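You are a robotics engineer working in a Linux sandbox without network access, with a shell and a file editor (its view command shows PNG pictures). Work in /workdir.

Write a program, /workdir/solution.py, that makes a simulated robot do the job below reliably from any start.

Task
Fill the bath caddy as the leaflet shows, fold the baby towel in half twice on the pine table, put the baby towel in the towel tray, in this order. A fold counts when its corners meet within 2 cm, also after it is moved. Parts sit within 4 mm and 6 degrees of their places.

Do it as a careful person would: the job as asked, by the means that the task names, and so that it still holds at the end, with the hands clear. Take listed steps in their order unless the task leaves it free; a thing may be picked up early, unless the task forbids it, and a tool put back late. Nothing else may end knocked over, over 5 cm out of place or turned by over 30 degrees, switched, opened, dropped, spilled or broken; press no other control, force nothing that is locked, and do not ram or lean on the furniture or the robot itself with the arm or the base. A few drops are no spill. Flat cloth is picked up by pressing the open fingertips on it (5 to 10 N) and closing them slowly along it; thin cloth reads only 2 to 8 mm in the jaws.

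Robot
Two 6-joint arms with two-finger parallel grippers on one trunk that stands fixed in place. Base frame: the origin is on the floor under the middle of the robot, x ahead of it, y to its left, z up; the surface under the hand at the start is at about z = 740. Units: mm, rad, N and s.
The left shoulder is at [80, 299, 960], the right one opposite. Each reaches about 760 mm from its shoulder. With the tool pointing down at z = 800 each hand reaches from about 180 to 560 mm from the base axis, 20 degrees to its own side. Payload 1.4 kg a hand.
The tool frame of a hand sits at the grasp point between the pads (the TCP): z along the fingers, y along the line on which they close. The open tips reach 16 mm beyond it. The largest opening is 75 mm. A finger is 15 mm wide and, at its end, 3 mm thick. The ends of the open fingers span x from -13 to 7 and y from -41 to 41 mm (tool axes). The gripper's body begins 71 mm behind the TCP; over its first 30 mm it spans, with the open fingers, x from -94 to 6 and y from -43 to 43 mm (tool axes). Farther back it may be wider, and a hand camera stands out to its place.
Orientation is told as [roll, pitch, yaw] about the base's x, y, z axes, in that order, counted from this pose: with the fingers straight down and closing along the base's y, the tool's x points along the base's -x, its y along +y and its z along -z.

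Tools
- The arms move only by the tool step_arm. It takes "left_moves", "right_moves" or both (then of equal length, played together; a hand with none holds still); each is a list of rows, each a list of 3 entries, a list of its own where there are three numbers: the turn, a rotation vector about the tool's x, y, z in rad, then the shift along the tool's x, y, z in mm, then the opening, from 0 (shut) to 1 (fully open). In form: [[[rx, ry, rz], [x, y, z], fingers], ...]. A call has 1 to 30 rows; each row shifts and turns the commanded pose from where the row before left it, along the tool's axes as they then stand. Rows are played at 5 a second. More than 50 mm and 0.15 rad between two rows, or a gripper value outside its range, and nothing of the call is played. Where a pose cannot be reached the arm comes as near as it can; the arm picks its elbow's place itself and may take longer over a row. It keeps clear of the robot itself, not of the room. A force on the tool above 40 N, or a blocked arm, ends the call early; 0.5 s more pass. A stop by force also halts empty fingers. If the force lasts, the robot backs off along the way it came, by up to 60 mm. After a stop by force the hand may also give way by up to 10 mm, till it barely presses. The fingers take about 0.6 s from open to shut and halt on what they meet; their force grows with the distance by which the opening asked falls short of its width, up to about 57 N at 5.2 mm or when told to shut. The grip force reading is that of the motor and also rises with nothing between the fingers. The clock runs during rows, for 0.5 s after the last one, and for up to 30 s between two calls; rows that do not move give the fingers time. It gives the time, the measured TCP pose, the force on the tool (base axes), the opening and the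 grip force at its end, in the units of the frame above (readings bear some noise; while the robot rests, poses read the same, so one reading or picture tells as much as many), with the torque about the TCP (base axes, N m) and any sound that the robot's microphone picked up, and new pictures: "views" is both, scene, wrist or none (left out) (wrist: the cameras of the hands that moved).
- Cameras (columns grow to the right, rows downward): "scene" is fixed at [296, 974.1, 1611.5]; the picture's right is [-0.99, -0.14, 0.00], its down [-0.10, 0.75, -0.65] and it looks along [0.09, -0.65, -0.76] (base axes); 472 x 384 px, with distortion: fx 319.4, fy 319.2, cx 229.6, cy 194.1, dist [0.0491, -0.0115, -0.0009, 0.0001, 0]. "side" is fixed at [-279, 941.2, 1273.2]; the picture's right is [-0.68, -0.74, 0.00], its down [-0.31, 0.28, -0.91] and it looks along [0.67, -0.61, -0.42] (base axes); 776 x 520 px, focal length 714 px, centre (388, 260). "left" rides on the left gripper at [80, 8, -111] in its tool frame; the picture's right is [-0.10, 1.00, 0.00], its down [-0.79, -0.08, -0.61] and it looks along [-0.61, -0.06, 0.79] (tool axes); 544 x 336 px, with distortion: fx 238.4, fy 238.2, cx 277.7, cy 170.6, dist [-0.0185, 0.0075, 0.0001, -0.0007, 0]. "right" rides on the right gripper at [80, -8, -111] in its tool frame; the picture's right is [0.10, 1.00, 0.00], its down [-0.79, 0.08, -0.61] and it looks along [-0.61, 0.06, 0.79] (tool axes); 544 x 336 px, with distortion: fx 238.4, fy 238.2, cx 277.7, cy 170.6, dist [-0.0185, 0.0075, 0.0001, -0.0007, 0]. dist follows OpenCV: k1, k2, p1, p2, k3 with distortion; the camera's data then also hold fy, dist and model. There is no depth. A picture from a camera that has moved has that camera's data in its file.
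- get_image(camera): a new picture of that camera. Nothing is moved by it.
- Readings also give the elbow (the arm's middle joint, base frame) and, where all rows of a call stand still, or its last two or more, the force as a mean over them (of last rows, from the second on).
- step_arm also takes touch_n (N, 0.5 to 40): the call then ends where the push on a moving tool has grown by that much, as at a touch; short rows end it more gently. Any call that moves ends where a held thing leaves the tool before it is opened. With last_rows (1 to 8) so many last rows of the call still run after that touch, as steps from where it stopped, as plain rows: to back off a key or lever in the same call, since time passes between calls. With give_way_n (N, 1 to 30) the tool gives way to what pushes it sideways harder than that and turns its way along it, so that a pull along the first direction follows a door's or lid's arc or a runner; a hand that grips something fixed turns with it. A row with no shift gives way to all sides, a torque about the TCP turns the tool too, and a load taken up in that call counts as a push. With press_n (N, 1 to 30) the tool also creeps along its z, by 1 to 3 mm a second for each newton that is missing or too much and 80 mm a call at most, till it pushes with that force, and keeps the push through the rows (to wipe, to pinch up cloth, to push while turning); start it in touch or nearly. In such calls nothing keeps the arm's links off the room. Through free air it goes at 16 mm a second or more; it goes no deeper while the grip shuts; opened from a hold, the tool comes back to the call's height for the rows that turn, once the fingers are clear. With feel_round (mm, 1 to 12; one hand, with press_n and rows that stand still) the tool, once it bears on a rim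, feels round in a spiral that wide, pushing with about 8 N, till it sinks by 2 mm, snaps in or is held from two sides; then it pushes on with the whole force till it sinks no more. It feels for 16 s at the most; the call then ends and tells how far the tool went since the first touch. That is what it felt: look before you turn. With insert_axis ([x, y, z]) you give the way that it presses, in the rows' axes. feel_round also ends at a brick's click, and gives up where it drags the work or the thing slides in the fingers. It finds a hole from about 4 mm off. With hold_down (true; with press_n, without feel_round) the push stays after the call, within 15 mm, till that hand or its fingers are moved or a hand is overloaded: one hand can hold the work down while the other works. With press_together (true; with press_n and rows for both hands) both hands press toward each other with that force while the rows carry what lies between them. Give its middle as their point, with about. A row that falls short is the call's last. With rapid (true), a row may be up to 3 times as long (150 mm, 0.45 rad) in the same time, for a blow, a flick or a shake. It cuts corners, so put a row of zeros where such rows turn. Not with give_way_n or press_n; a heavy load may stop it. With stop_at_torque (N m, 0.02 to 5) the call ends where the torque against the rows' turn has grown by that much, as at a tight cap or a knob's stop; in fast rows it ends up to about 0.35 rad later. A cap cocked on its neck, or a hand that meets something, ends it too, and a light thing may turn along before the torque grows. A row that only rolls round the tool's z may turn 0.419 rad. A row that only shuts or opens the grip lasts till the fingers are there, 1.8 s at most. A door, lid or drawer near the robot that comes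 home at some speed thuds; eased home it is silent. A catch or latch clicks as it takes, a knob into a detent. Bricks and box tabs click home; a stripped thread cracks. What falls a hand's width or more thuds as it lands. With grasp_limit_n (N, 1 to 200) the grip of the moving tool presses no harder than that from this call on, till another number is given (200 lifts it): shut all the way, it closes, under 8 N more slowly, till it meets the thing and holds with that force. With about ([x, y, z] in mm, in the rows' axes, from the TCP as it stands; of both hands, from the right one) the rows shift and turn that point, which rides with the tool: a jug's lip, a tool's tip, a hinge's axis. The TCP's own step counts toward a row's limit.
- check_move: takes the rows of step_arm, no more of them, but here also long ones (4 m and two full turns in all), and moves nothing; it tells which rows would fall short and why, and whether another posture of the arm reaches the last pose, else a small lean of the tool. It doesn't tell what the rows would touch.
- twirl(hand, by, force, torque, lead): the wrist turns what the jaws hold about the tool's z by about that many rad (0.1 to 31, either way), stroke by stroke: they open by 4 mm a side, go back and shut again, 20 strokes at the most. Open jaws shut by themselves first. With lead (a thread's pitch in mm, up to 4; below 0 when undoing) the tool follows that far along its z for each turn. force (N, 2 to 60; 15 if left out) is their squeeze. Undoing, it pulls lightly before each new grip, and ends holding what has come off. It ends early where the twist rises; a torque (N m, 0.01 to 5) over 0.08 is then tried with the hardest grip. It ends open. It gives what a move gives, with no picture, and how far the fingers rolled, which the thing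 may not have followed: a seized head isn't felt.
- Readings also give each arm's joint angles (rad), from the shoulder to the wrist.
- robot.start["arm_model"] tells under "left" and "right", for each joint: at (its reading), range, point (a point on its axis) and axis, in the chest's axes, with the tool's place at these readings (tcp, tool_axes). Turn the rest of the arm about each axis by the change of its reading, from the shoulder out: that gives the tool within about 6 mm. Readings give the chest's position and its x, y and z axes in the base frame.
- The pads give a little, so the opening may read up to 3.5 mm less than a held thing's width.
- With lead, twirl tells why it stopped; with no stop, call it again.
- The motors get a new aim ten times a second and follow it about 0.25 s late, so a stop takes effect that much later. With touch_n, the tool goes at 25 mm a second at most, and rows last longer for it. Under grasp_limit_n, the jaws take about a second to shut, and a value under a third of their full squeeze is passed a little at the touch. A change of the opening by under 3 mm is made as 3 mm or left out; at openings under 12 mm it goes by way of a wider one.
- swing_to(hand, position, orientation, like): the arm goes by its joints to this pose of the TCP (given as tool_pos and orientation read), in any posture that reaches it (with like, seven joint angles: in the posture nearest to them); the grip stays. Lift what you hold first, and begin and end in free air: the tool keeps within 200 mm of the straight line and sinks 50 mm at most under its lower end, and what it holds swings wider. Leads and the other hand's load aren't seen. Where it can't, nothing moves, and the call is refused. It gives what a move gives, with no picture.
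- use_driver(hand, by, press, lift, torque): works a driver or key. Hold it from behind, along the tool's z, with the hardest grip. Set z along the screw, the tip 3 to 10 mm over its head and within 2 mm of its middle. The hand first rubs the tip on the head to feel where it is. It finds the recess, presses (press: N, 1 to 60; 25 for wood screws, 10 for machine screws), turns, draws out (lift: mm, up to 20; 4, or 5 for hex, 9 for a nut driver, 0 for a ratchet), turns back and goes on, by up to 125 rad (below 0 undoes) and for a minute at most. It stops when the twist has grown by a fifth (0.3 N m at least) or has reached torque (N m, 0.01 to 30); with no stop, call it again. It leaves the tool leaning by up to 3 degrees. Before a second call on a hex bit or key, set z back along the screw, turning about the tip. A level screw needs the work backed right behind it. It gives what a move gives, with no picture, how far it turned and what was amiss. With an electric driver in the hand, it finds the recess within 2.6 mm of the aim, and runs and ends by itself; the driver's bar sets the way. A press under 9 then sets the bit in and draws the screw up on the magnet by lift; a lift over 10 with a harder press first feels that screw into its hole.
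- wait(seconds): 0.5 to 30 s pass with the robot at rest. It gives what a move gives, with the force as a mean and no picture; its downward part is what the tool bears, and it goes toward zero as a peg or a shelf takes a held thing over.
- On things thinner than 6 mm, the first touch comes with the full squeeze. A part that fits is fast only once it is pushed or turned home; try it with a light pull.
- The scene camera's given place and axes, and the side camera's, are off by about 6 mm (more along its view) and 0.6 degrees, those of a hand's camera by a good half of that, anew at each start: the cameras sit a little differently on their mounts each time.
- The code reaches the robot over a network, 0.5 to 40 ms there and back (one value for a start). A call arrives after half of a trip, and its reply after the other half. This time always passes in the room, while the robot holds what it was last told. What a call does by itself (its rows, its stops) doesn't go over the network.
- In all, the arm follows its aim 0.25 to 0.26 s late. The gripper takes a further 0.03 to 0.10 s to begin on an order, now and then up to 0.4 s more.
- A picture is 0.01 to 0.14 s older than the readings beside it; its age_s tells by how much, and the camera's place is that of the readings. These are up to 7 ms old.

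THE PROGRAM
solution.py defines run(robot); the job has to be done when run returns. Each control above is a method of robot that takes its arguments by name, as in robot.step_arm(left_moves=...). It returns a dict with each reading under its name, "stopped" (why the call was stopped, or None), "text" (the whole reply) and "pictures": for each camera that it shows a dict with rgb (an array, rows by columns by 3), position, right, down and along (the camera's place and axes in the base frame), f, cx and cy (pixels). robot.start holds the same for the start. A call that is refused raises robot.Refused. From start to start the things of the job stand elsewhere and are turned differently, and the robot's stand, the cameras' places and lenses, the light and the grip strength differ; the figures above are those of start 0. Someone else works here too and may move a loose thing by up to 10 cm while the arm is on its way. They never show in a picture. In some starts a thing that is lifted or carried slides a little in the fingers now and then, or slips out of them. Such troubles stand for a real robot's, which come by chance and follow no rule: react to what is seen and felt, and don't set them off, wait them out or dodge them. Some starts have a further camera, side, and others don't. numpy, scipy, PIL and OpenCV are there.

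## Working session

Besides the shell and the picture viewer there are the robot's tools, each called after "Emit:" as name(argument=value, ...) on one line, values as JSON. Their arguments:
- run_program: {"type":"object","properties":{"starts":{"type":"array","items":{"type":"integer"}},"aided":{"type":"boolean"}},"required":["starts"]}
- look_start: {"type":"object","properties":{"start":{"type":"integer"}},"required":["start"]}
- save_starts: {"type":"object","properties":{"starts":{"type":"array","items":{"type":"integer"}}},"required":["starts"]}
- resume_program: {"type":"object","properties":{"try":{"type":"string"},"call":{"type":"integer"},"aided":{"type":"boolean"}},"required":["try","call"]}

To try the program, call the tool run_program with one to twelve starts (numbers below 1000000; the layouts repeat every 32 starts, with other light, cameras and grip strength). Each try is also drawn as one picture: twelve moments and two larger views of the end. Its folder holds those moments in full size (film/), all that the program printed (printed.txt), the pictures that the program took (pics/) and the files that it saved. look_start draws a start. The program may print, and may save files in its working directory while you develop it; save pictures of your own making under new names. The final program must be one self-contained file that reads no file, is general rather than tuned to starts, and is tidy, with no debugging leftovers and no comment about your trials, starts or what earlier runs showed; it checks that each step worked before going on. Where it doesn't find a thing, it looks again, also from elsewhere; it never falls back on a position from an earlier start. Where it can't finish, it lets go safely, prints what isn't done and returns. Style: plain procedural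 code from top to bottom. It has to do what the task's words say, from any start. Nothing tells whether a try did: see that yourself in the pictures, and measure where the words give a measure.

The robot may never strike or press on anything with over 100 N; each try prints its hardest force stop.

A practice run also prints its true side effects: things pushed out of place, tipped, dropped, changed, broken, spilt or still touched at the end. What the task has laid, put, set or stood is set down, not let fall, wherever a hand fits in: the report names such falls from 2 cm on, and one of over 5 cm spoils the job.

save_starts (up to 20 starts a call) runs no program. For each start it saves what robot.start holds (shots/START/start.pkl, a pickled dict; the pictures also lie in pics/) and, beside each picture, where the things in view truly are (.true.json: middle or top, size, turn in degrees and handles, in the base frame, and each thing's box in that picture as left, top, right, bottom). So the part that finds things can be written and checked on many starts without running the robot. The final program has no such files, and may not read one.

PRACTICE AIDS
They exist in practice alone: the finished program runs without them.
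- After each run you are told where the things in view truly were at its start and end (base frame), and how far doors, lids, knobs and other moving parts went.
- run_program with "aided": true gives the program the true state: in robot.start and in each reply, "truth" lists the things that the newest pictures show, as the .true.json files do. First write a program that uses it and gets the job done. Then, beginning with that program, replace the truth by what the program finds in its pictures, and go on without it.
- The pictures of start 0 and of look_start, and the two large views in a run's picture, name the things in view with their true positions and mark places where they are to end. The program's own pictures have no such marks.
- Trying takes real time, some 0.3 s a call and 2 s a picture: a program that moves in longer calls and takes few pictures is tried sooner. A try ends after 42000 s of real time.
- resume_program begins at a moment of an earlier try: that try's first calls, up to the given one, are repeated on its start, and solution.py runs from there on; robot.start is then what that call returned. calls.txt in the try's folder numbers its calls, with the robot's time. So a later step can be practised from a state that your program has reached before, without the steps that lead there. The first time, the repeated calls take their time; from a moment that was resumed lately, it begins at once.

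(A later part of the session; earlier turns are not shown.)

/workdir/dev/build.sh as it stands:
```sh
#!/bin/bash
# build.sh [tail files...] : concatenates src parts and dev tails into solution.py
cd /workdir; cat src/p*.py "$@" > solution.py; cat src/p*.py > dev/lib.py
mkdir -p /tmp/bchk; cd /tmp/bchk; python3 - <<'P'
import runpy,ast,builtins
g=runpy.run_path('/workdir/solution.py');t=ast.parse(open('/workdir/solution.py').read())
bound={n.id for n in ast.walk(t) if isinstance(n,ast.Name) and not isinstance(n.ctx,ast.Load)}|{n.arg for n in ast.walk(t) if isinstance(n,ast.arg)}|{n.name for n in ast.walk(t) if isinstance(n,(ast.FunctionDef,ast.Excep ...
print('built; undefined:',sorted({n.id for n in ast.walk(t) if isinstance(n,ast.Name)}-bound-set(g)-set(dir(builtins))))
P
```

```bash
cd /workdir; cat src/p7_towel.py
```

```text
# ---------------------------------------------------------- seeing the towel
# An edge's frame lies at its middle, with x into the cloth.

TOWEL_LENGTH, TOWEL_WIDTH = 338.0, 260.0
TOWEL_SHAPES = [(345, 260), (175, 266), (178, 138)]
TRAY_PARTS = [(block(228, 188, (0, 18, 4), (28, 18, 0)), "sky")]
TRAY_SOLID = (0, 0, 114, 94, 18, 0, 28)


def with_tray(world):
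    return gather(bodies(world) + [(world.tray, [TRAY_SOLID])])


def patch_box(views, colour, height):
    """The frame and the size of the least rectangle round the largest patch of a colour on a level, or None."""
    centre = np.array([450.0, -50.0])
    charts = [from_above(view, colour_map(view, colour), centre, (800, 1200), TABLE + height, 2.0) for view in views]
    share = sum(chart * seen for chart, seen in charts) / (sum(seen for _, seen in charts) + 0.01)
    rims = cv2.findContours(cv2.morphologyEx(np.uint8(share > 0.4), cv2.MORPH_OPEN, np.ones((3, 3))), cv2.RETR_EXTERNAL, cv2.CHAIN_APPROX_NONE)[0]
    rims = [rim for rim in rims if cv2.contourArea(rim) > 2000]
    if not rims:
        return None
    rim = max(rims, key=cv2.contourArea)
    R = rot_z(wrap(np.radians(cv2.minAreaRect(rim)[2]), np.pi / 2))
    points = (centre + 2 * rim[:, 0] - np.array(share.shape[::-1]) + 1) @ R[:2, :2]
    return (R @ np.r_[(points.min(0) + points.max(0)) / 2, TABLE], R), np.ptp(points, axis=0) + 2


def edge_of(frame, size, quarter, height):
    """An edge of a rectangle and its half length: the near, right, far or left one for quarter 0 to 3."""
    R = frame[1] @ rot_z(quarter * np.pi / 2)
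    return (frame[0] - R[:, 0] * size[quarter % 2] / 2 + height * UP, R), size[1 - quarter % 2] / 2


def cloth_ends(view, spots, outward, search, screens):
    """How far out from each spot the picture shows the cloth to end, and where it shows that plainly."""
    offsets = np.arange(-search - 6, search + 6.01, 0.5)
    points = spots[:, None] + offsets[:, None] * outward
    pixels = project(view, points).reshape(*points.shape[:2], 2)
    seen = in_sight(view, pixels) & ~screened(view.p, points.reshape(-1, 3), screens).reshape(points.shape[:2])
    cloth, unseen = np.cumsum(sample(colour_map(view, "purple"), pixels), 1), np.cumsum(~seen, 1)
    drop = (2 * cloth[:, 12:-12] - cloth[:, :-24] - cloth[:, 24:]) / 12 * (unseen[:, 24:] == unseen[:, :-24])
    return offsets[12 + drop.argmax(1)], drop.max(1) > 0.6


def see_edge(views, edge, half, screens, search=35):
    """An edge of the towel and its half length, as pictures show it and the two edges beside it; None if they don't."""
    for reach in (search, 12):
        lines = [(np.array([[0, y, 0] for y in np.linspace(15 - half, half - 15, 24)]), np.array([-1, 0, 0]))]
        lines += [(np.array([[x, side * half, 0] for x in range(15, 100, 7)]), np.array([0, side, 0])) for side in (1, -1)]
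        rows = []
        for (spots, outward), view in product(lines, views):
            found, plain = cloth_ends(view, placed(spots, edge), edge[1] @ outward, reach, screens)
            rows += [[*outward[:2], abs(outward[1]), np.cross(spot, outward)[2] * 1e-3, gap] for spot, gap in zip(spots[plain], found[plain])]
        rows = np.reshape(rows, (-1, 5))
        if (rows[:, 2] == 0).sum() < 6 or (rows[:, 2] == 1).sum() < 4:
            return None
        step = robust_step(rows[:, :4], -rows[:, 4], reach / 6, np.diag(1 / np.square([40, 40, 5, 100])), np.zeros(4))[0]
        edge, half = compose(edge, (np.r_[step[:2], 0], rot_z(step[3] * 1e-3))), half + step[2]
    return edge, half


def corner_offset(view, edge, side, screens):
    """How far the corner on one side of a long edge lies from where that edge has it, by one picture alone."""
    lines = [([[0, side * y, 0] for y in range(55, 121, 5)], [-1, 0, 0]), ([[x, side * TOWEL_WIDTH / 2, 0] for x in range(7, 50, 3)], [0, side, 0])]
    ends = [(edge[1] @ outward, *cloth_ends(view, placed(np.array(spots, float), edge), edge[1] @ outward, 14, screens)) for spots, outward in lines]
    return sum((outward * np.median(found[plain]) for outward, found, plain in ends if plain.sum() > 3), np.zeros(3))


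def hover_at(arm, world, point):
    """Go to high above a point, with the camera on the table ahead."""
    lean = np.interp(np.linalg.norm(point[:2] - shoulder(arm)[:2]), [260, 390, 450, 510], [-0.08, 0.14, 0.28, 0.48])
    R = rot_z(heading(arm, point)) @ rot_y(-lean) @ tool_axes(-heading(arm, point))
    follow((arm, travel(arm, world, lifted(arm, (np.r_[point[:2], TABLE], R), 250))), rest=2)


def view_table(arm, world, place):
    hover_at(arm, world, np.array(place, float))
    return look(arm)


def see_towel(world):
    """The towel's outline in pictures from both hands, and how often that shows it to be folded (None: crumpled)."""
    views = []
    for places in ([(250, 270), (250, -160)], [(390, 200), (390, -90)], [(300, 420), (330, -330)]):
        views += [view_table(arm, world, place) for arm, place in zip(world.arms, places)]
        box = patch_box(views, "purple", 8)
        if box and len(views) > 2:
            folds = [k for k, shape in enumerate(TOWEL_SHAPES) if np.abs(box[1] - shape).max() < 28]
            return Record(views=views, frame=box[0], size=box[1], folds=folds[0] if folds else None)
    raise Trouble("the towel was not found")


def towel_edge(world, towel, quarter):
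    height = (3, 7, 14)[towel.folds or 0]
    found = see_edge(towel.views, *edge_of(*patch_box(towel.views, "purple", height), quarter, height), with_tray(world))
    if found is None:
        raise Trouble("the towel's edge was not seen")
    return found


def tray_in(view, world):
    """Find the tray in a picture, where it was or where its colour is. Its frame has x along its long sides."""
    guesses = [world.tray] if world.tray else []
    box = patch_box([view], "sky", 28)
    if box and np.abs(np.sort(box[1])[::-1] - np.multiply(TRAY_SOLID[2:4], 2)).max() < 20:
        (p, R), size = box
        guesses.append((p, rot_z(wrap(yaw_of(R) + (size[0] < size[1]) * np.pi / 2, np.pi))))
    fits = [fit_outline([view], TRAY_PARTS, pose, freedom(pose, [10, 10, 3], [10, 10, 60]), None, (12, 8, 5, 3, 2, 2)) for pose in guesses]
    (p, R), share, count = max(fits, key=lambda fit: fit[1] * fit[2], default=((None, None), 0, 0))
    if share < 0.55 or count < 60:
        return None
    world.tray = levelled((np.r_[p[:2], TABLE], R))
    return world.tray


def see_tray(arm, world):
    for place in [(330, -250), (400, -330), (400, -150), (270, -400), (480, -280)]:
        tray = tray_in(view_table(arm, world, place), world)
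        if tray:
            return tray
    raise Trouble("the towel tray was not found")


# --------------------------------------------------------- handling the towel
# An edge is taken between one finger on the cloth and one on the table beside it.
# The hand is placed by a point of its own, most often the pinch between the tips.

PINCH = np.array([1.0, 0.0, 12.0])
TILTS = np.arange(-0.7, 0.71, 0.05)


def cloth_pose(arm, solids, point, inward, sense, scoop, aside, opening=None):
    """The tool's pose for a pinch at a point, with the jaws closing along inward, and how awkward it is. The tips tilt
    to the left by aside, and inward as nearly by scoop as reach and solids allow. With an opening, the inner tip
    is over the point and the lower one on the table."""
    across = np.cross(UP, inward)
    upright = rot(aside * inward) @ tool_axes(np.arctan2(sense * across[1], sense * across[0]))
    best = Record(cost=np.inf, pose=None)
    for dislike, ahead in sorted((16 * (ahead - scoop) ** 2, ahead) for ahead in ([scoop] if opening else TILTS)):
        if dislike > best.cost:
            break
        R = rot(-ahead * across) @ upright
        p = point - R @ PINCH
        if opening:
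            tips = [R @ [1, side * (opening / 2 + 1.5), 16] for side in (-sense, sense)]
            p = np.r_[(point - tips[0])[:2], TABLE + 1 - min(tips[0][2], tips[1][2])]
        q = motors_for(arm, p, R)
        if slack(q) > 0.06:
            body = arm_spheres(arm, q, hand_spheres(opening) if opening else PALM)
            gap = min(clearance(body, solids), lowest(body[-len(PALM) - 3:]) - TABLE - 15)
            cost = dislike + (max(1.05 - elbow_bend(arm, q), 0) / 0.3) ** 2 + max(2 - gap, 0) ** 2
            best = Record(cost=cost, pose=(p, R)) if cost < best.cost else best
    return best


def beside(world, arm, pose, margin=40):
    """The solids in the way of one arm while the other holds a pose, if any."""
    spheres = [] if pose is None else arm_spheres(arm, motors_for(arm, *pose), PALM) + [0, 0, 0, margin]
    return gather(bodies(world) + [((np.array([x, y, z]), np.eye(3)), [(0, 0, r, r, r, -r, r)]) for x, y, z, r in spheres])


def glide(arms, paths, step=18.0, **options):
    """Take each arm's pinch straight through the poses of its path, all arms in step."""
    ways, postures = [[tool_pose(arm), *path] for arm, path in zip(arms, paths)], [[] for _ in arms]
    for k in range(1, len(ways[0])):
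        count = max(len(line(arm, way[k - 1], way[k], step, PINCH)) for arm, way in zip(arms, ways))
        for arm, way, run in zip(arms, ways, postures):
            run += line(arm, way[k - 1], way[k], step, PINCH, count)
    reply = follow(*zip(arms, postures), **options)
    gaps = [compose(invert(path[-1]), tool_pose(arm)) for arm, path in zip(arms, paths)]
    if any(np.linalg.norm(p) + 150 * np.linalg.norm(rot_vector(R)) > 45 for p, R in gaps):
        for arm in arms:
            regain_command(arm, reply)
        raise Trouble("the arms fell short of their goal")


def set_jaws(arms, opening):
    """Go to an opening at once. A halt because the cloth moves in the jaws does no harm."""
    for _ in range(2):
        try:
            return play([(arm, [arm.command] * 2, [opening / 75] * 2) for arm in arms], grasp_limit_n=200)
        except Trouble as trouble:
            print("While working the jaws: %s" % trouble)


def hover_over(arms, world, poses, opening):
    """Bring the open hands over poses; two hands come from the sides."""
    for arm, (p, R) in list(zip(arms, poses))[::-1]:
        arm.grip = opening / 75
        wide = lifted(arm, (p + [10, 50 * arm.side, 0], R), 140) if len(arms) > 1 else lifted(arm, (p, R), 70)
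        follow((arm, travel(arm, world, wide)), rest=2)
    if len(arms) > 1:
        glide(arms, [[lifted(arm, pose, height) for height in (130, 70)] for arm, pose in zip(arms, poses)], step=25, rest=2)


def pressing(arm, pose, depth):
    """The pose that a hand strives for to press straight down."""
    return pose[0] - depth * (UP + 0.3 * rot_z(heading(arm, pose[0]))[:, 0]), pose[1]


def press_on(arms, poses, depth, inside=np.zeros(3)):
    """From above, press the fingertips on the cloth. Gives the poses that the hands then strive for.
    Close to the tray they come down further inside, and make room by going outward."""
    stops = [(inside, 45), (inside, 19), (0, 19), (0, 10)] if inside.any() else [(0, 10)]
    glide(arms, [[lifted(arm, (p + aside, R), height) for aside, height in stops] for arm, (p, R) in zip(arms, poses)], step=10, learn=0.6)
    pressed = [pressing(arm, pose, depth) for arm, pose in zip(arms, poses)]
    try:
        glide(arms, [[pose] for pose in pressed], step=6, learn=0)
    except Trouble as trouble:
        print("While pressing on the towel: %s" % trouble)
        pressed = [((p + pose[0]) / 2, R) for (p, R), pose in zip(pressed, poses)]
        glide(arms, [[pose] for pose in pressed], step=6, learn=0)
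    if any(miss(arm, *pose, PINCH)[2] < -12 for arm, pose in zip(arms, poses)):
        raise Trouble("a finger came down on something")
    return pressed


def shut_from_outside(arm, pose, way, opening, rows=4):
    """Shut the jaws while the hand goes a way inward, so that the inner finger doesn't drag the cloth under it."""
    commands = with_leads(arm, line(arm, pose, (pose[0] + way, pose[1]), 1, count=rows))[0]
    grips = [width / 75 * (width > 12) for width in np.linspace(opening, 0, rows + 1)[1:]]
    try:
        play([(arm, commands + commands[-1:], grips + [0])], grasp_limit_n=200)
    except Trouble as trouble:
        print("While working the jaws: %s" % trouble)
        set_jaws([arm], 0)


def release(arms, opening):
    """Let the cloth go and rise from it."""
    set_jaws(arms, opening)
    for height, step in ((30, 10), (50, 25)):
        glide(arms, [[lifted(arm, tool_pose(arm), height)] for arm in arms], step=step, learn=0)


def hand_poses(world, hold, frame, knot):
    """The poses of the holding hands at a knot (x, y, height, scoop) of a frame whose x points into the cloth
    as it lay, and their cost. At height 0 the open fingers stand on the cloth."""
    (x, y, height, scoop), poses, cost = knot, [], 0
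    for arm, aside, offset in zip(hold.arms, hold.asides, hold.offsets):
        point = np.r_[(placed(np.array([x, y + arm.side * (hold.taut if height else hold.apart) / 2, 0]), frame) + offset)[:2], TABLE + height]
        way = cloth_pose(arm, beside(world, hold.arms[0], poses[0] if poses else None), point, frame[1][:, 0], 1 if poses else -1,
                         scoop, aside, None if height else hold.opening)
        poses, cost = poses + [way.pose], cost + way.cost
    return poses, cost


def reachable_poses(world, hold, frame, knot):
    poses, cost = hand_poses(world, hold, frame, knot)
    if np.isinf(cost + hold.cost):
        raise Trouble("the towel is out of reach")
    return poses


def plan_hold(world, arms, grip, stops):
    """A grip with its arms, its cost, and for each arm the sideways tilt that best suits all stops (frame, knot).
    That tilt stays the same till the release, or the hand would twist the cloth."""
    hold = Record(**vars(grip), arms=arms, asides=[], offsets=[np.zeros(3)] * len(arms), cost=np.inf)
    for count, arm in enumerate(arms):
        chosen, hold.cost = hold.asides[:count], np.inf
        for dislike, aside in sorted((grip.upright * (aside + arm.side * grip.splay) ** 2, aside) for aside in TILTS):
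            if dislike < hold.cost:
                trial = Record(**{**vars(hold), "asides": chosen + [aside]})
                cost = dislike + sum(hand_poses(world, trial, *stop)[1] for stop in stops)
                hold.cost, hold.asides = min((hold.cost, hold.asides), (cost, trial.asides))
        if np.isinf(hold.cost):
            break
    return hold


def stand_back(world, busy):
    for arm in world.arms:
        if all(arm is not other for other in busy):
            hover_at(arm, world, shoulder(arm) + [190, 60 * arm.side, 0])


def take_edge(world, hold, found):
    """Look at an edge of the towel from close by and grip it. Gives its frame."""
    stand_back(world, hold.arms)
    hover_over(hold.arms, world, reachable_poses(world, hold, found[0], hold.start), hold.opening)
    views = [look(arm) for arm in hold.arms]
    close = see_edge(views, *found, with_tray(world), 20)
    if close is None or np.linalg.norm(close[0][0] - found[0][0]) > 15:
< truncated lines 287-289 >
...rm.side, with_tray(world)) for arm, view in zip(hold.arms, views)]
    else:
        tray_in(views[0], world)
    poses, inward = reachable_poses(world, hold, close[0], hold.start), close[0][1][:, 0]
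    fingers = finger_spheres(hold.opening)
    gap = clearance(np.c_[placed(fingers[:, :3], poses[-1]), fingers[:, 3]], gather([(world.tray, [TRAY_SOLID])]))
    pressed = press_on(hold.arms, poses, hold.depth, np.clip(8 - gap, 0, 24) * inward)
    if hold.advance:
        shut_from_outside(hold.arms[0], pressed[0], hold.advance * (inward - 0.2 * UP), hold.opening)
    else:
        set_jaws(hold.arms, 0)
    if any(not hold.least < arm.width < hold.least + 9 for arm in hold.arms):
        raise Trouble("the towel's edge was not caught")
    return close[0]


def carry(world, hold, frame, knots):
    """Take the held edge through knots of a frame. Gives the level way by which each hand stays behind the last one."""
    paths = list(zip(*(reachable_poses(world, hold, frame, knot) for knot in knots)))
    glide(hold.arms, paths, learn=0)
    if any(arm.width < 0.6 * hold.least for arm in hold.arms):
        raise Trouble("the towel slipped out of the fingers")
    return np.array([miss(arm, *path[-1], PINCH) for arm, path in zip(hold.arms, paths)]) * [1, 1, 0]


def turned_back(frame):
    return frame[0], frame[1] @ rot_z(np.pi)


def room_for(frame, solids, xs, y):
    """The least gap between the solids and a line on the table, along a frame's x."""
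    return clearance(np.c_[placed(np.array([[x, y, 5] for x in xs], float), frame), np.zeros(len(xs))], solids)


def fingertips(opening, upright=12):
    return Record(opening=opening, upright=upright, splay=0, apart=0, taut=0)


def slide(world, spot, way, depth):
    """Press the open fingertips on a spot of the flat towel and draw it along a way."""
    ends = [((p, rot_z(np.pi / 2)), (0, 0, 0, 0)) for p in (spot, spot + way)]
    hold = min((plan_hold(world, [arm], fingertips(36), ends) for arm in world.arms), key=lambda hold: hold.cost)
    start, end = (reachable_poses(world, hold, *stop) for stop in ends)
    stand_back(world, hold.arms)
    hover_over(hold.arms, world, start, hold.opening)
    press_on(hold.arms, start, depth)
    glide(hold.arms, [[(end[0][0] - depth * UP, end[0][1])]], step=8, learn=0)
    release(hold.arms, hold.opening)


def let_towel_go(world):
    """After a mishap, lower whatever is still held of the towel, let go and get clear."""
    low = [arm for arm in world.arms if tool_pose(arm)[0][2] < OVER_ALL + 60]
    holding = [arm for arm in low if holds(arm)]
    try:
        if holding:
            glide(holding, [[(np.r_[p[:2], min(p[2], TABLE + 55)], R)] for p, R in map(tool_pose, holding)], learn=0)
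    except Trouble as trouble:
        print("While lowering the towel: %s" % trouble)
    try:
        if low:
            release(low, 44)
    except Trouble as trouble:
        print("While getting clear: %s" % trouble)


def try_on_towel(world, step, *arguments):
    """Give what a step gives, or None after a mishap."""
    try:
        return step(world, *arguments)
    except Trouble as trouble:
        print("While handling the towel: %s" % trouble)
        let_towel_go(world)


# ---------------------------------------------------------- freeing the towel
# A hem that is caught at the foot of the caddy or of a block would drag it along. It is pinched
# up there and levered out over that thing's top edge, which also holds the thing in its place.

def caught_at(world, solids, least_gap):
    """Where the left hem runs into a solid, as a frame with x into that solid; None if it is clear of them."""
    edge, half = towel_edge(world, see_towel(world), 3)
    ys = np.arange(10 - half, half - 10, 4)
    gaps = np.array([room_for(edge, solids, [0], y) for y in ys])
    if gaps.min() > least_gap:
        return None
    y = ys[gaps.argmin()] + 9 * np.sign(ys[gaps < gaps.min() + 8].mean() - ys[gaps.argmin()])
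    return turned_back(compose(edge, (np.array([-np.interp(y, ys, gaps), y, 0]), np.eye(3))))


def lever_out(world, wall, opening):
    """Pinch up the cloth at the foot of a wall, and tilt the hand over that wall while bearing down on it."""
    arm, knots = world.arms[0], [(-12, 0, 0, 0.08)] + [(-14, 0, 1, -tilt) for tilt in (0.2, 0.4, 0.55, 0.7)]
    poses = reachable_poses(world, plan_hold(world, [arm], fingertips(opening, 20), [(wall, knot) for knot in knots]), wall, knots[0])
    inward, along = wall[1][:, 0], wall[1][:, 1]
    stand_back(world, [arm])
    hover_over([arm], world, poses, opening)
    pressed = press_on([arm], poses, 12, -8 * inward)[0]
    shut_from_outside(arm, pressed, 0.35 * opening * inward - 3 * UP, opening, 12)
    if arm.width < 1.5:
        raise Trouble("the cloth was not pinched up")
    pinch, push = placed(PINCH, tool_pose(arm)), give(arm, -18 * UP)
    axes = [rot(tilt * along) @ pressed[1] for tilt in (0, 0.2, 0.4, 0.55, 0.78)]
    steps = [(pinch + share * push - R @ PINCH, R) for R, share in zip(axes, (0.25, 0.45, 0.85, 1, 1))]
    for start, end in zip(steps, steps[1:]):
        follow((arm, line(arm, start, end, 6, PINCH)), learn=0)
    glide([arm], [[(pinch - 10 * inward - R @ PINCH, R) for R in (axes[3], axes[0])]], step=10, learn=0)
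    release([arm], 30)


def free_hem(world, crowd):
    """See to it that the flat towel is not caught at any of some bodies. Drawing it away from them shows whether it has come free."""
    wall = None
    for opening in (54, 58, 50, 62, 54, 58, 50, None):
        wall = try_on_towel(world, caught_at, gather(crowd), 13 if wall else 2.8)
        if wall is None:
            return
        if opening:
            try_on_towel(world, lever_out, wall, opening)
            try_on_towel(world, slide, wall[0] - 200 * wall[1][:, 0], -88 * wall[1][:, 0], 9)
    raise Trouble("the towel's hem is caught")


# ---------------------------------------------------------- folding the towel
# The first fold leaves the top layer a little to the left, because the second
# fold takes more cloth from its outer layer than from its inner one.

SINGLE = Record(opening=36.0, start=(24, 0, 0, 0.1), depth=9.0, advance=0, least=1.2, upright=12, splay=0.15, apart=237.0, taut=253.0)
DOUBLE = Record(opening=44.0, start=(34, 0, 0, 0.4), depth=9.0, advance=17, least=3.0, upright=50, splay=0, apart=0, taut=0)
FOURFOLD = Record(opening=56.0, start=(38, 0, 0, 0.3), depth=9.0, advance=20, least=6.0, upright=20, splay=0, apart=0, taut=0)
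FINGER_ROOM = 50.0
STAGGER = 12.5
HEM = 21.5
SHORTFALL = 4.5
SQUARED = -51.0
CLEAR_OF_TRUNK = 230.0


def free_place(world, nearest):
    """A frame for the first fold's line, close to the nearest one possible, with room for the cloth and for a finger at its right."""
    solids = with_tray(world)
    rims = [(range(-20, 180, 10), 130 + STAGGER, 14), (range(-20, 180, 10), -130, 10), (range(65, 110, 10), -130, FINGER_ROOM)]

    def crowding(shift):
        frame = compose(nearest, (np.r_[shift, 0], np.eye(3)))
        lacks = [max(wanted - room_for(frame, solids, xs, y), 0) for xs, y, wanted in rims]
        return np.square(lacks) @ [1, 1, 0.15] + np.square(shift) @ [0.02, 0.01]
    return compose(nearest, (np.r_[min(product(range(0, 71, 10), range(-60, 61, 3)), key=crowding), 0], np.eye(3)))


def ease_tray_aside(world, distance):
    """Make room beside the towel: the fingertips draw the tray a little to the right by its wall."""
    arm, world.eased = world.arms[1], True
    frame = turned_back(see_tray(arm, world))
    stops = [(frame, (0, y, 21, 0)) for y in (60, 84 + distance, 70 + distance)]
    hold = plan_hold(world, [arm], fingertips(70, 20), stops)
    poses = [reachable_poses(world, hold, *stop)[0] for stop in stops]
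    hover_over([arm], world, poses[:1], hold.opening)
    seen = tray_in(look(arm), world)
    if seen and np.linalg.norm(seen[0] - frame[0]) > 10:
        world.eased = False
        raise Trouble("the tray is not where it was")
    glide([arm], [poses], step=8, learn=0)
    release([arm], hold.opening)
    see_tray(arm, world)


def fold_away(world, towel):
    """The first fold: both hands take the near edge, draw the towel flat and lay that edge on the far one."""
    found = towel_edge(world, towel, 0)
    p, R = found[0]
    slant = SINGLE.apart / 2 * abs(R[1, 0])
    if p[0] - slant < CLEAR_OF_TRUNK:
        far_end = placed(np.array([towel.size[0] / 2 - 75, 18, 0]), towel.frame)
        return slide(world, far_end, np.array([CLEAR_OF_TRUNK + 25 - p[0] + slant, 0, 0]), 6)
    fold = free_place(world, (np.r_[(p + (CLEAR_OF_TRUNK + 42 + slant - p[0]) * R[:, 0])[:2], TABLE], R))
    room = room_for(fold, with_tray(world), range(65, 110, 10), -130)
    if room < FINGER_ROOM - 3 and not world.eased:
        return ease_tray_aside(world, min(FINGER_ROOM + 20 - room, 32))
    far = compose(fold, (np.array([TOWEL_LENGTH / 2, 0, 3]), np.eye(3)))
    draw = [(max(CLEAR_OF_TRUNK + slant - fold[0][0], -65), 0, 25, 0), (-65, 0, 166, 0)]
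    lay = np.array([(x, STAGGER, height, 0) for x, height in ((-169, 158), (-70.5, 88), (-26.5, 43))])
    hold = plan_hold(world, world.arms, SINGLE, [(found[0], SINGLE.start), (fold, draw[0]), (fold, draw[1]), (far, lay[-1])])
    edge = take_edge(world, hold, found)
    held = np.mean([placed(placed(PINCH, tool_pose(arm)), invert(edge))[0] for arm in hold.arms])
    carry(world, hold, edge, [(held, 0, 20, 0.05)])
    carry(world, hold, fold, draw)
    seen = see_edge([look(arm) for arm in hold.arms], turned_back(far), TOWEL_WIDTH / 2, with_tray(world), 45)
    if seen:
        corners = placed(np.array([[0, side * TOWEL_WIDTH / 2, 0] for side in (-1, 1)]), compose(invert(far), seen[0]))
        held_deeper = np.clip(6 - 1.3 * corners[:, 0].min(), 0, 18)
        lay[:, 0] -= held_deeper
        far = turned_back(seen[0])
    behind = carry(world, hold, far, lay[:2])
    behind[:, 1] = behind[:, 1].mean()
    hold.offsets = behind + [corner_offset(look(arm), turned_back(far), -arm.side, with_tray(world)) for arm in hold.arms]
    carry(world, hold, far, lay[2:])
    release(hold.arms, 52)


def fold_aside(world, towel):
    """The second fold: one hand takes the middle of the right edge and lays it on the left one.
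    The hand has to stay upright for that, so the right one may first draw the towel its way."""
    edge, half = found = towel_edge(world, towel, 1)
    solids, ways = with_tray(world), []
    room = room_for((edge[0], edge[1] @ rot_z(np.pi / 2)), solids, range(-30, 31, 10), 0)
    grip = Record(**{**vars(DOUBLE), "start": (34, 0, 0, np.interp(room, [22, 38], [0.1, 0.4]))})
    for arm, draw in [(world.arms[0], 0)] + [(world.arms[1], draw) for draw in range(0, 211, 30)]:
        left = compose(edge, (np.array([TOWEL_WIDTH + STAGGER - draw, 0, 0]), np.eye(3)))
        if draw and room_for((left[0], left[1] @ rot_z(np.pi / 2)), solids, range(-90, 91, 10), TOWEL_WIDTH / 2 + 6) < 38:
            break
        hold = plan_hold(world, [arm], grip, [(edge, grip.start), (left, (-HEM, 0, 52, -0.15))])
        ways.append((hold.cost + (draw / 200) ** 2, hold, draw, left))
    _, hold, draw, left = min(ways, key=lambda way: way[0])
    carry(world, hold, take_edge(world, hold, found), [(22, 0, 16, 0.35), (96 - draw - min(draw, 40), 0, 105, 0), (125 - draw, 0, 118, 0)])
    seen = see_edge([look(hold.arms[0])], turned_back(left), half, solids, 45)
    left, longer = (turned_back(seen[0]), np.clip(seen[1] - half, -6, 6)) if seen else (left, 0)
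    scoop = reachable_poses(world, hold, left, (-HEM, 0, 52, -0.15))[0][1][:, 2] @ left[1][:, 0]
    for x, height in ((-60, 90), (-HEM, 52)):
        hold.offsets = carry(world, hold, left, [(x + 20 * scoop, -longer - SHORTFALL, height, -0.15)])
    release(hold.arms, 52)


def put_in_tray(world, towel):
    """Take the folded towel by its back and draw it over the rim into the tray."""
    arm, across = world.arms[1], (np.zeros(3), rot_z(np.pi / 2))
    tray, found = compose(see_tray(arm, world), across), towel_edge(world, towel, 1)
    way = [(150, 0, 70, 0.3), (100, 0, 80, 0.3), (40, 0, 76, 0.3), (-25, 0, 52, 0.3), (-62, 0, 24, 0.2)]
    hold = plan_hold(world, [arm], FOURFOLD, [(found[0], FOURFOLD.start), (tray, way[0]), (tray, way[-1])])
    carry(world, hold, take_edge(world, hold, found), [(-15, 0, 22, 0.3)])
    carry(world, hold, tray, way[:2])
    seen = tray_in(look(arm), world)
    carry(world, hold, compose(seen, across) if seen else tray, way[2:])
    release([arm], arm.width + 22)


def see_in_tray(arm, world):
    """From above, how far to the left of the tray's middle the towel's back lies; None if the towel isn't in there."""
    arm.grip = 0.0
    view = view_table(arm, world, (world.tray[0] - 65 * rot_z(heading(arm, world.tray[0]))[:, 0])[:2])
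    tray, box = tray_in(view, world), patch_box([view], "purple", 22)
    if tray is None or box is None or np.abs(placed(box[0][0], invert(tray))[:2] / [40, 45]).max() > 1:
        return None
    y = placed(box[0][0], invert(tray))[1] - 66
    found, plain = cloth_ends(view, placed(np.array([[x, y, 18] for x in range(-10, 61, 5)]), tray), -tray[1][:, 1], 25, None)
    return y - (np.median(found[plain]) if plain.any() else 0)


def stroke_top(arm, world, back, height):
    """The top layer falls behind on its way over the rim. Stroke it forward, with the layers under it against the tray's wall."""
    frame = compose(world.tray, (np.zeros(3), rot_z(np.pi / 2)))
    knots = [(x, -25, height, 0) for x in (back + 9, SQUARED + 28)]
    hold = plan_hold(world, [arm], FOURFOLD, [(frame, knot) for knot in knots])
    first, last = (reachable_poses(world, hold, frame, knot)[0] for knot in knots)
    hover_over([arm], world, [first], 0)
    glide([arm], [[lifted(arm, first, 16)]], step=10, learn=0.6)
    glide([arm], [[first]], step=4, learn=0)
    glide([arm], [[last]], step=5, learn=0)
    release([arm], 0)


def square_up(world):
    """Tell whether the towel lies in the tray, and bring its layers together there."""
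    arm = world.arms[1]
    for height in (24, 21, 18):
        back = see_in_tray(arm, world)
        if back is None or back > SQUARED:
            return back is not None
        stroke_top(arm, world, back, height)
    return see_in_tray(arm, world) is not None


def fold_and_put_away(world):
    """Look how far the towel has got and do the next step, till it lies folded in the tray."""
    see_tray(world.arms[1], world)
    free_hem(world, world.stands.values())
    for attempt in range(12):
        towel = see_towel(world)
        away = np.linalg.norm(towel.frame[0] - world.tray[0]) > 70
        if away and towel.folds is None:
            raise Trouble("the towel lies crumpled")
        if away:
            world.folds = towel.folds
            try_on_towel(world, (fold_away, fold_aside, put_in_tray)[towel.folds], towel)
        if world.folds == 2 and try_on_towel(world, square_up):
            return
    raise Trouble("the towel could not be brought any further")
```

```bash
cd /workdir; dev/build.sh; head -c 600 runs/130_start97/printed.txt; wc runs/130_start97/land.txt; df -h . | tail -1
```

```text
built; undefined: []
While freeing the towel: stopped in row 5 (left hand): the held thing left the tool; the commanded pose is now the measured one
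While freeing the towel: stopped in row 8 (left hand): the held thing left the tool; the commanded pose is now the measured one
While freeing the towel: stopped in row 5 (left hand): the force on the tool passed its limit at 45 N (the readings are from after the stop); the commanded pose is now the measured one
While freeing the towel: stopped in row 5 (left hand): the force on the tool passed its limit at 45 N (the readings are from after the stop); the commanded pos0 0 0 runs/130_start97/land.txt
/dev/vda        252G   12G   70G  15% /
```

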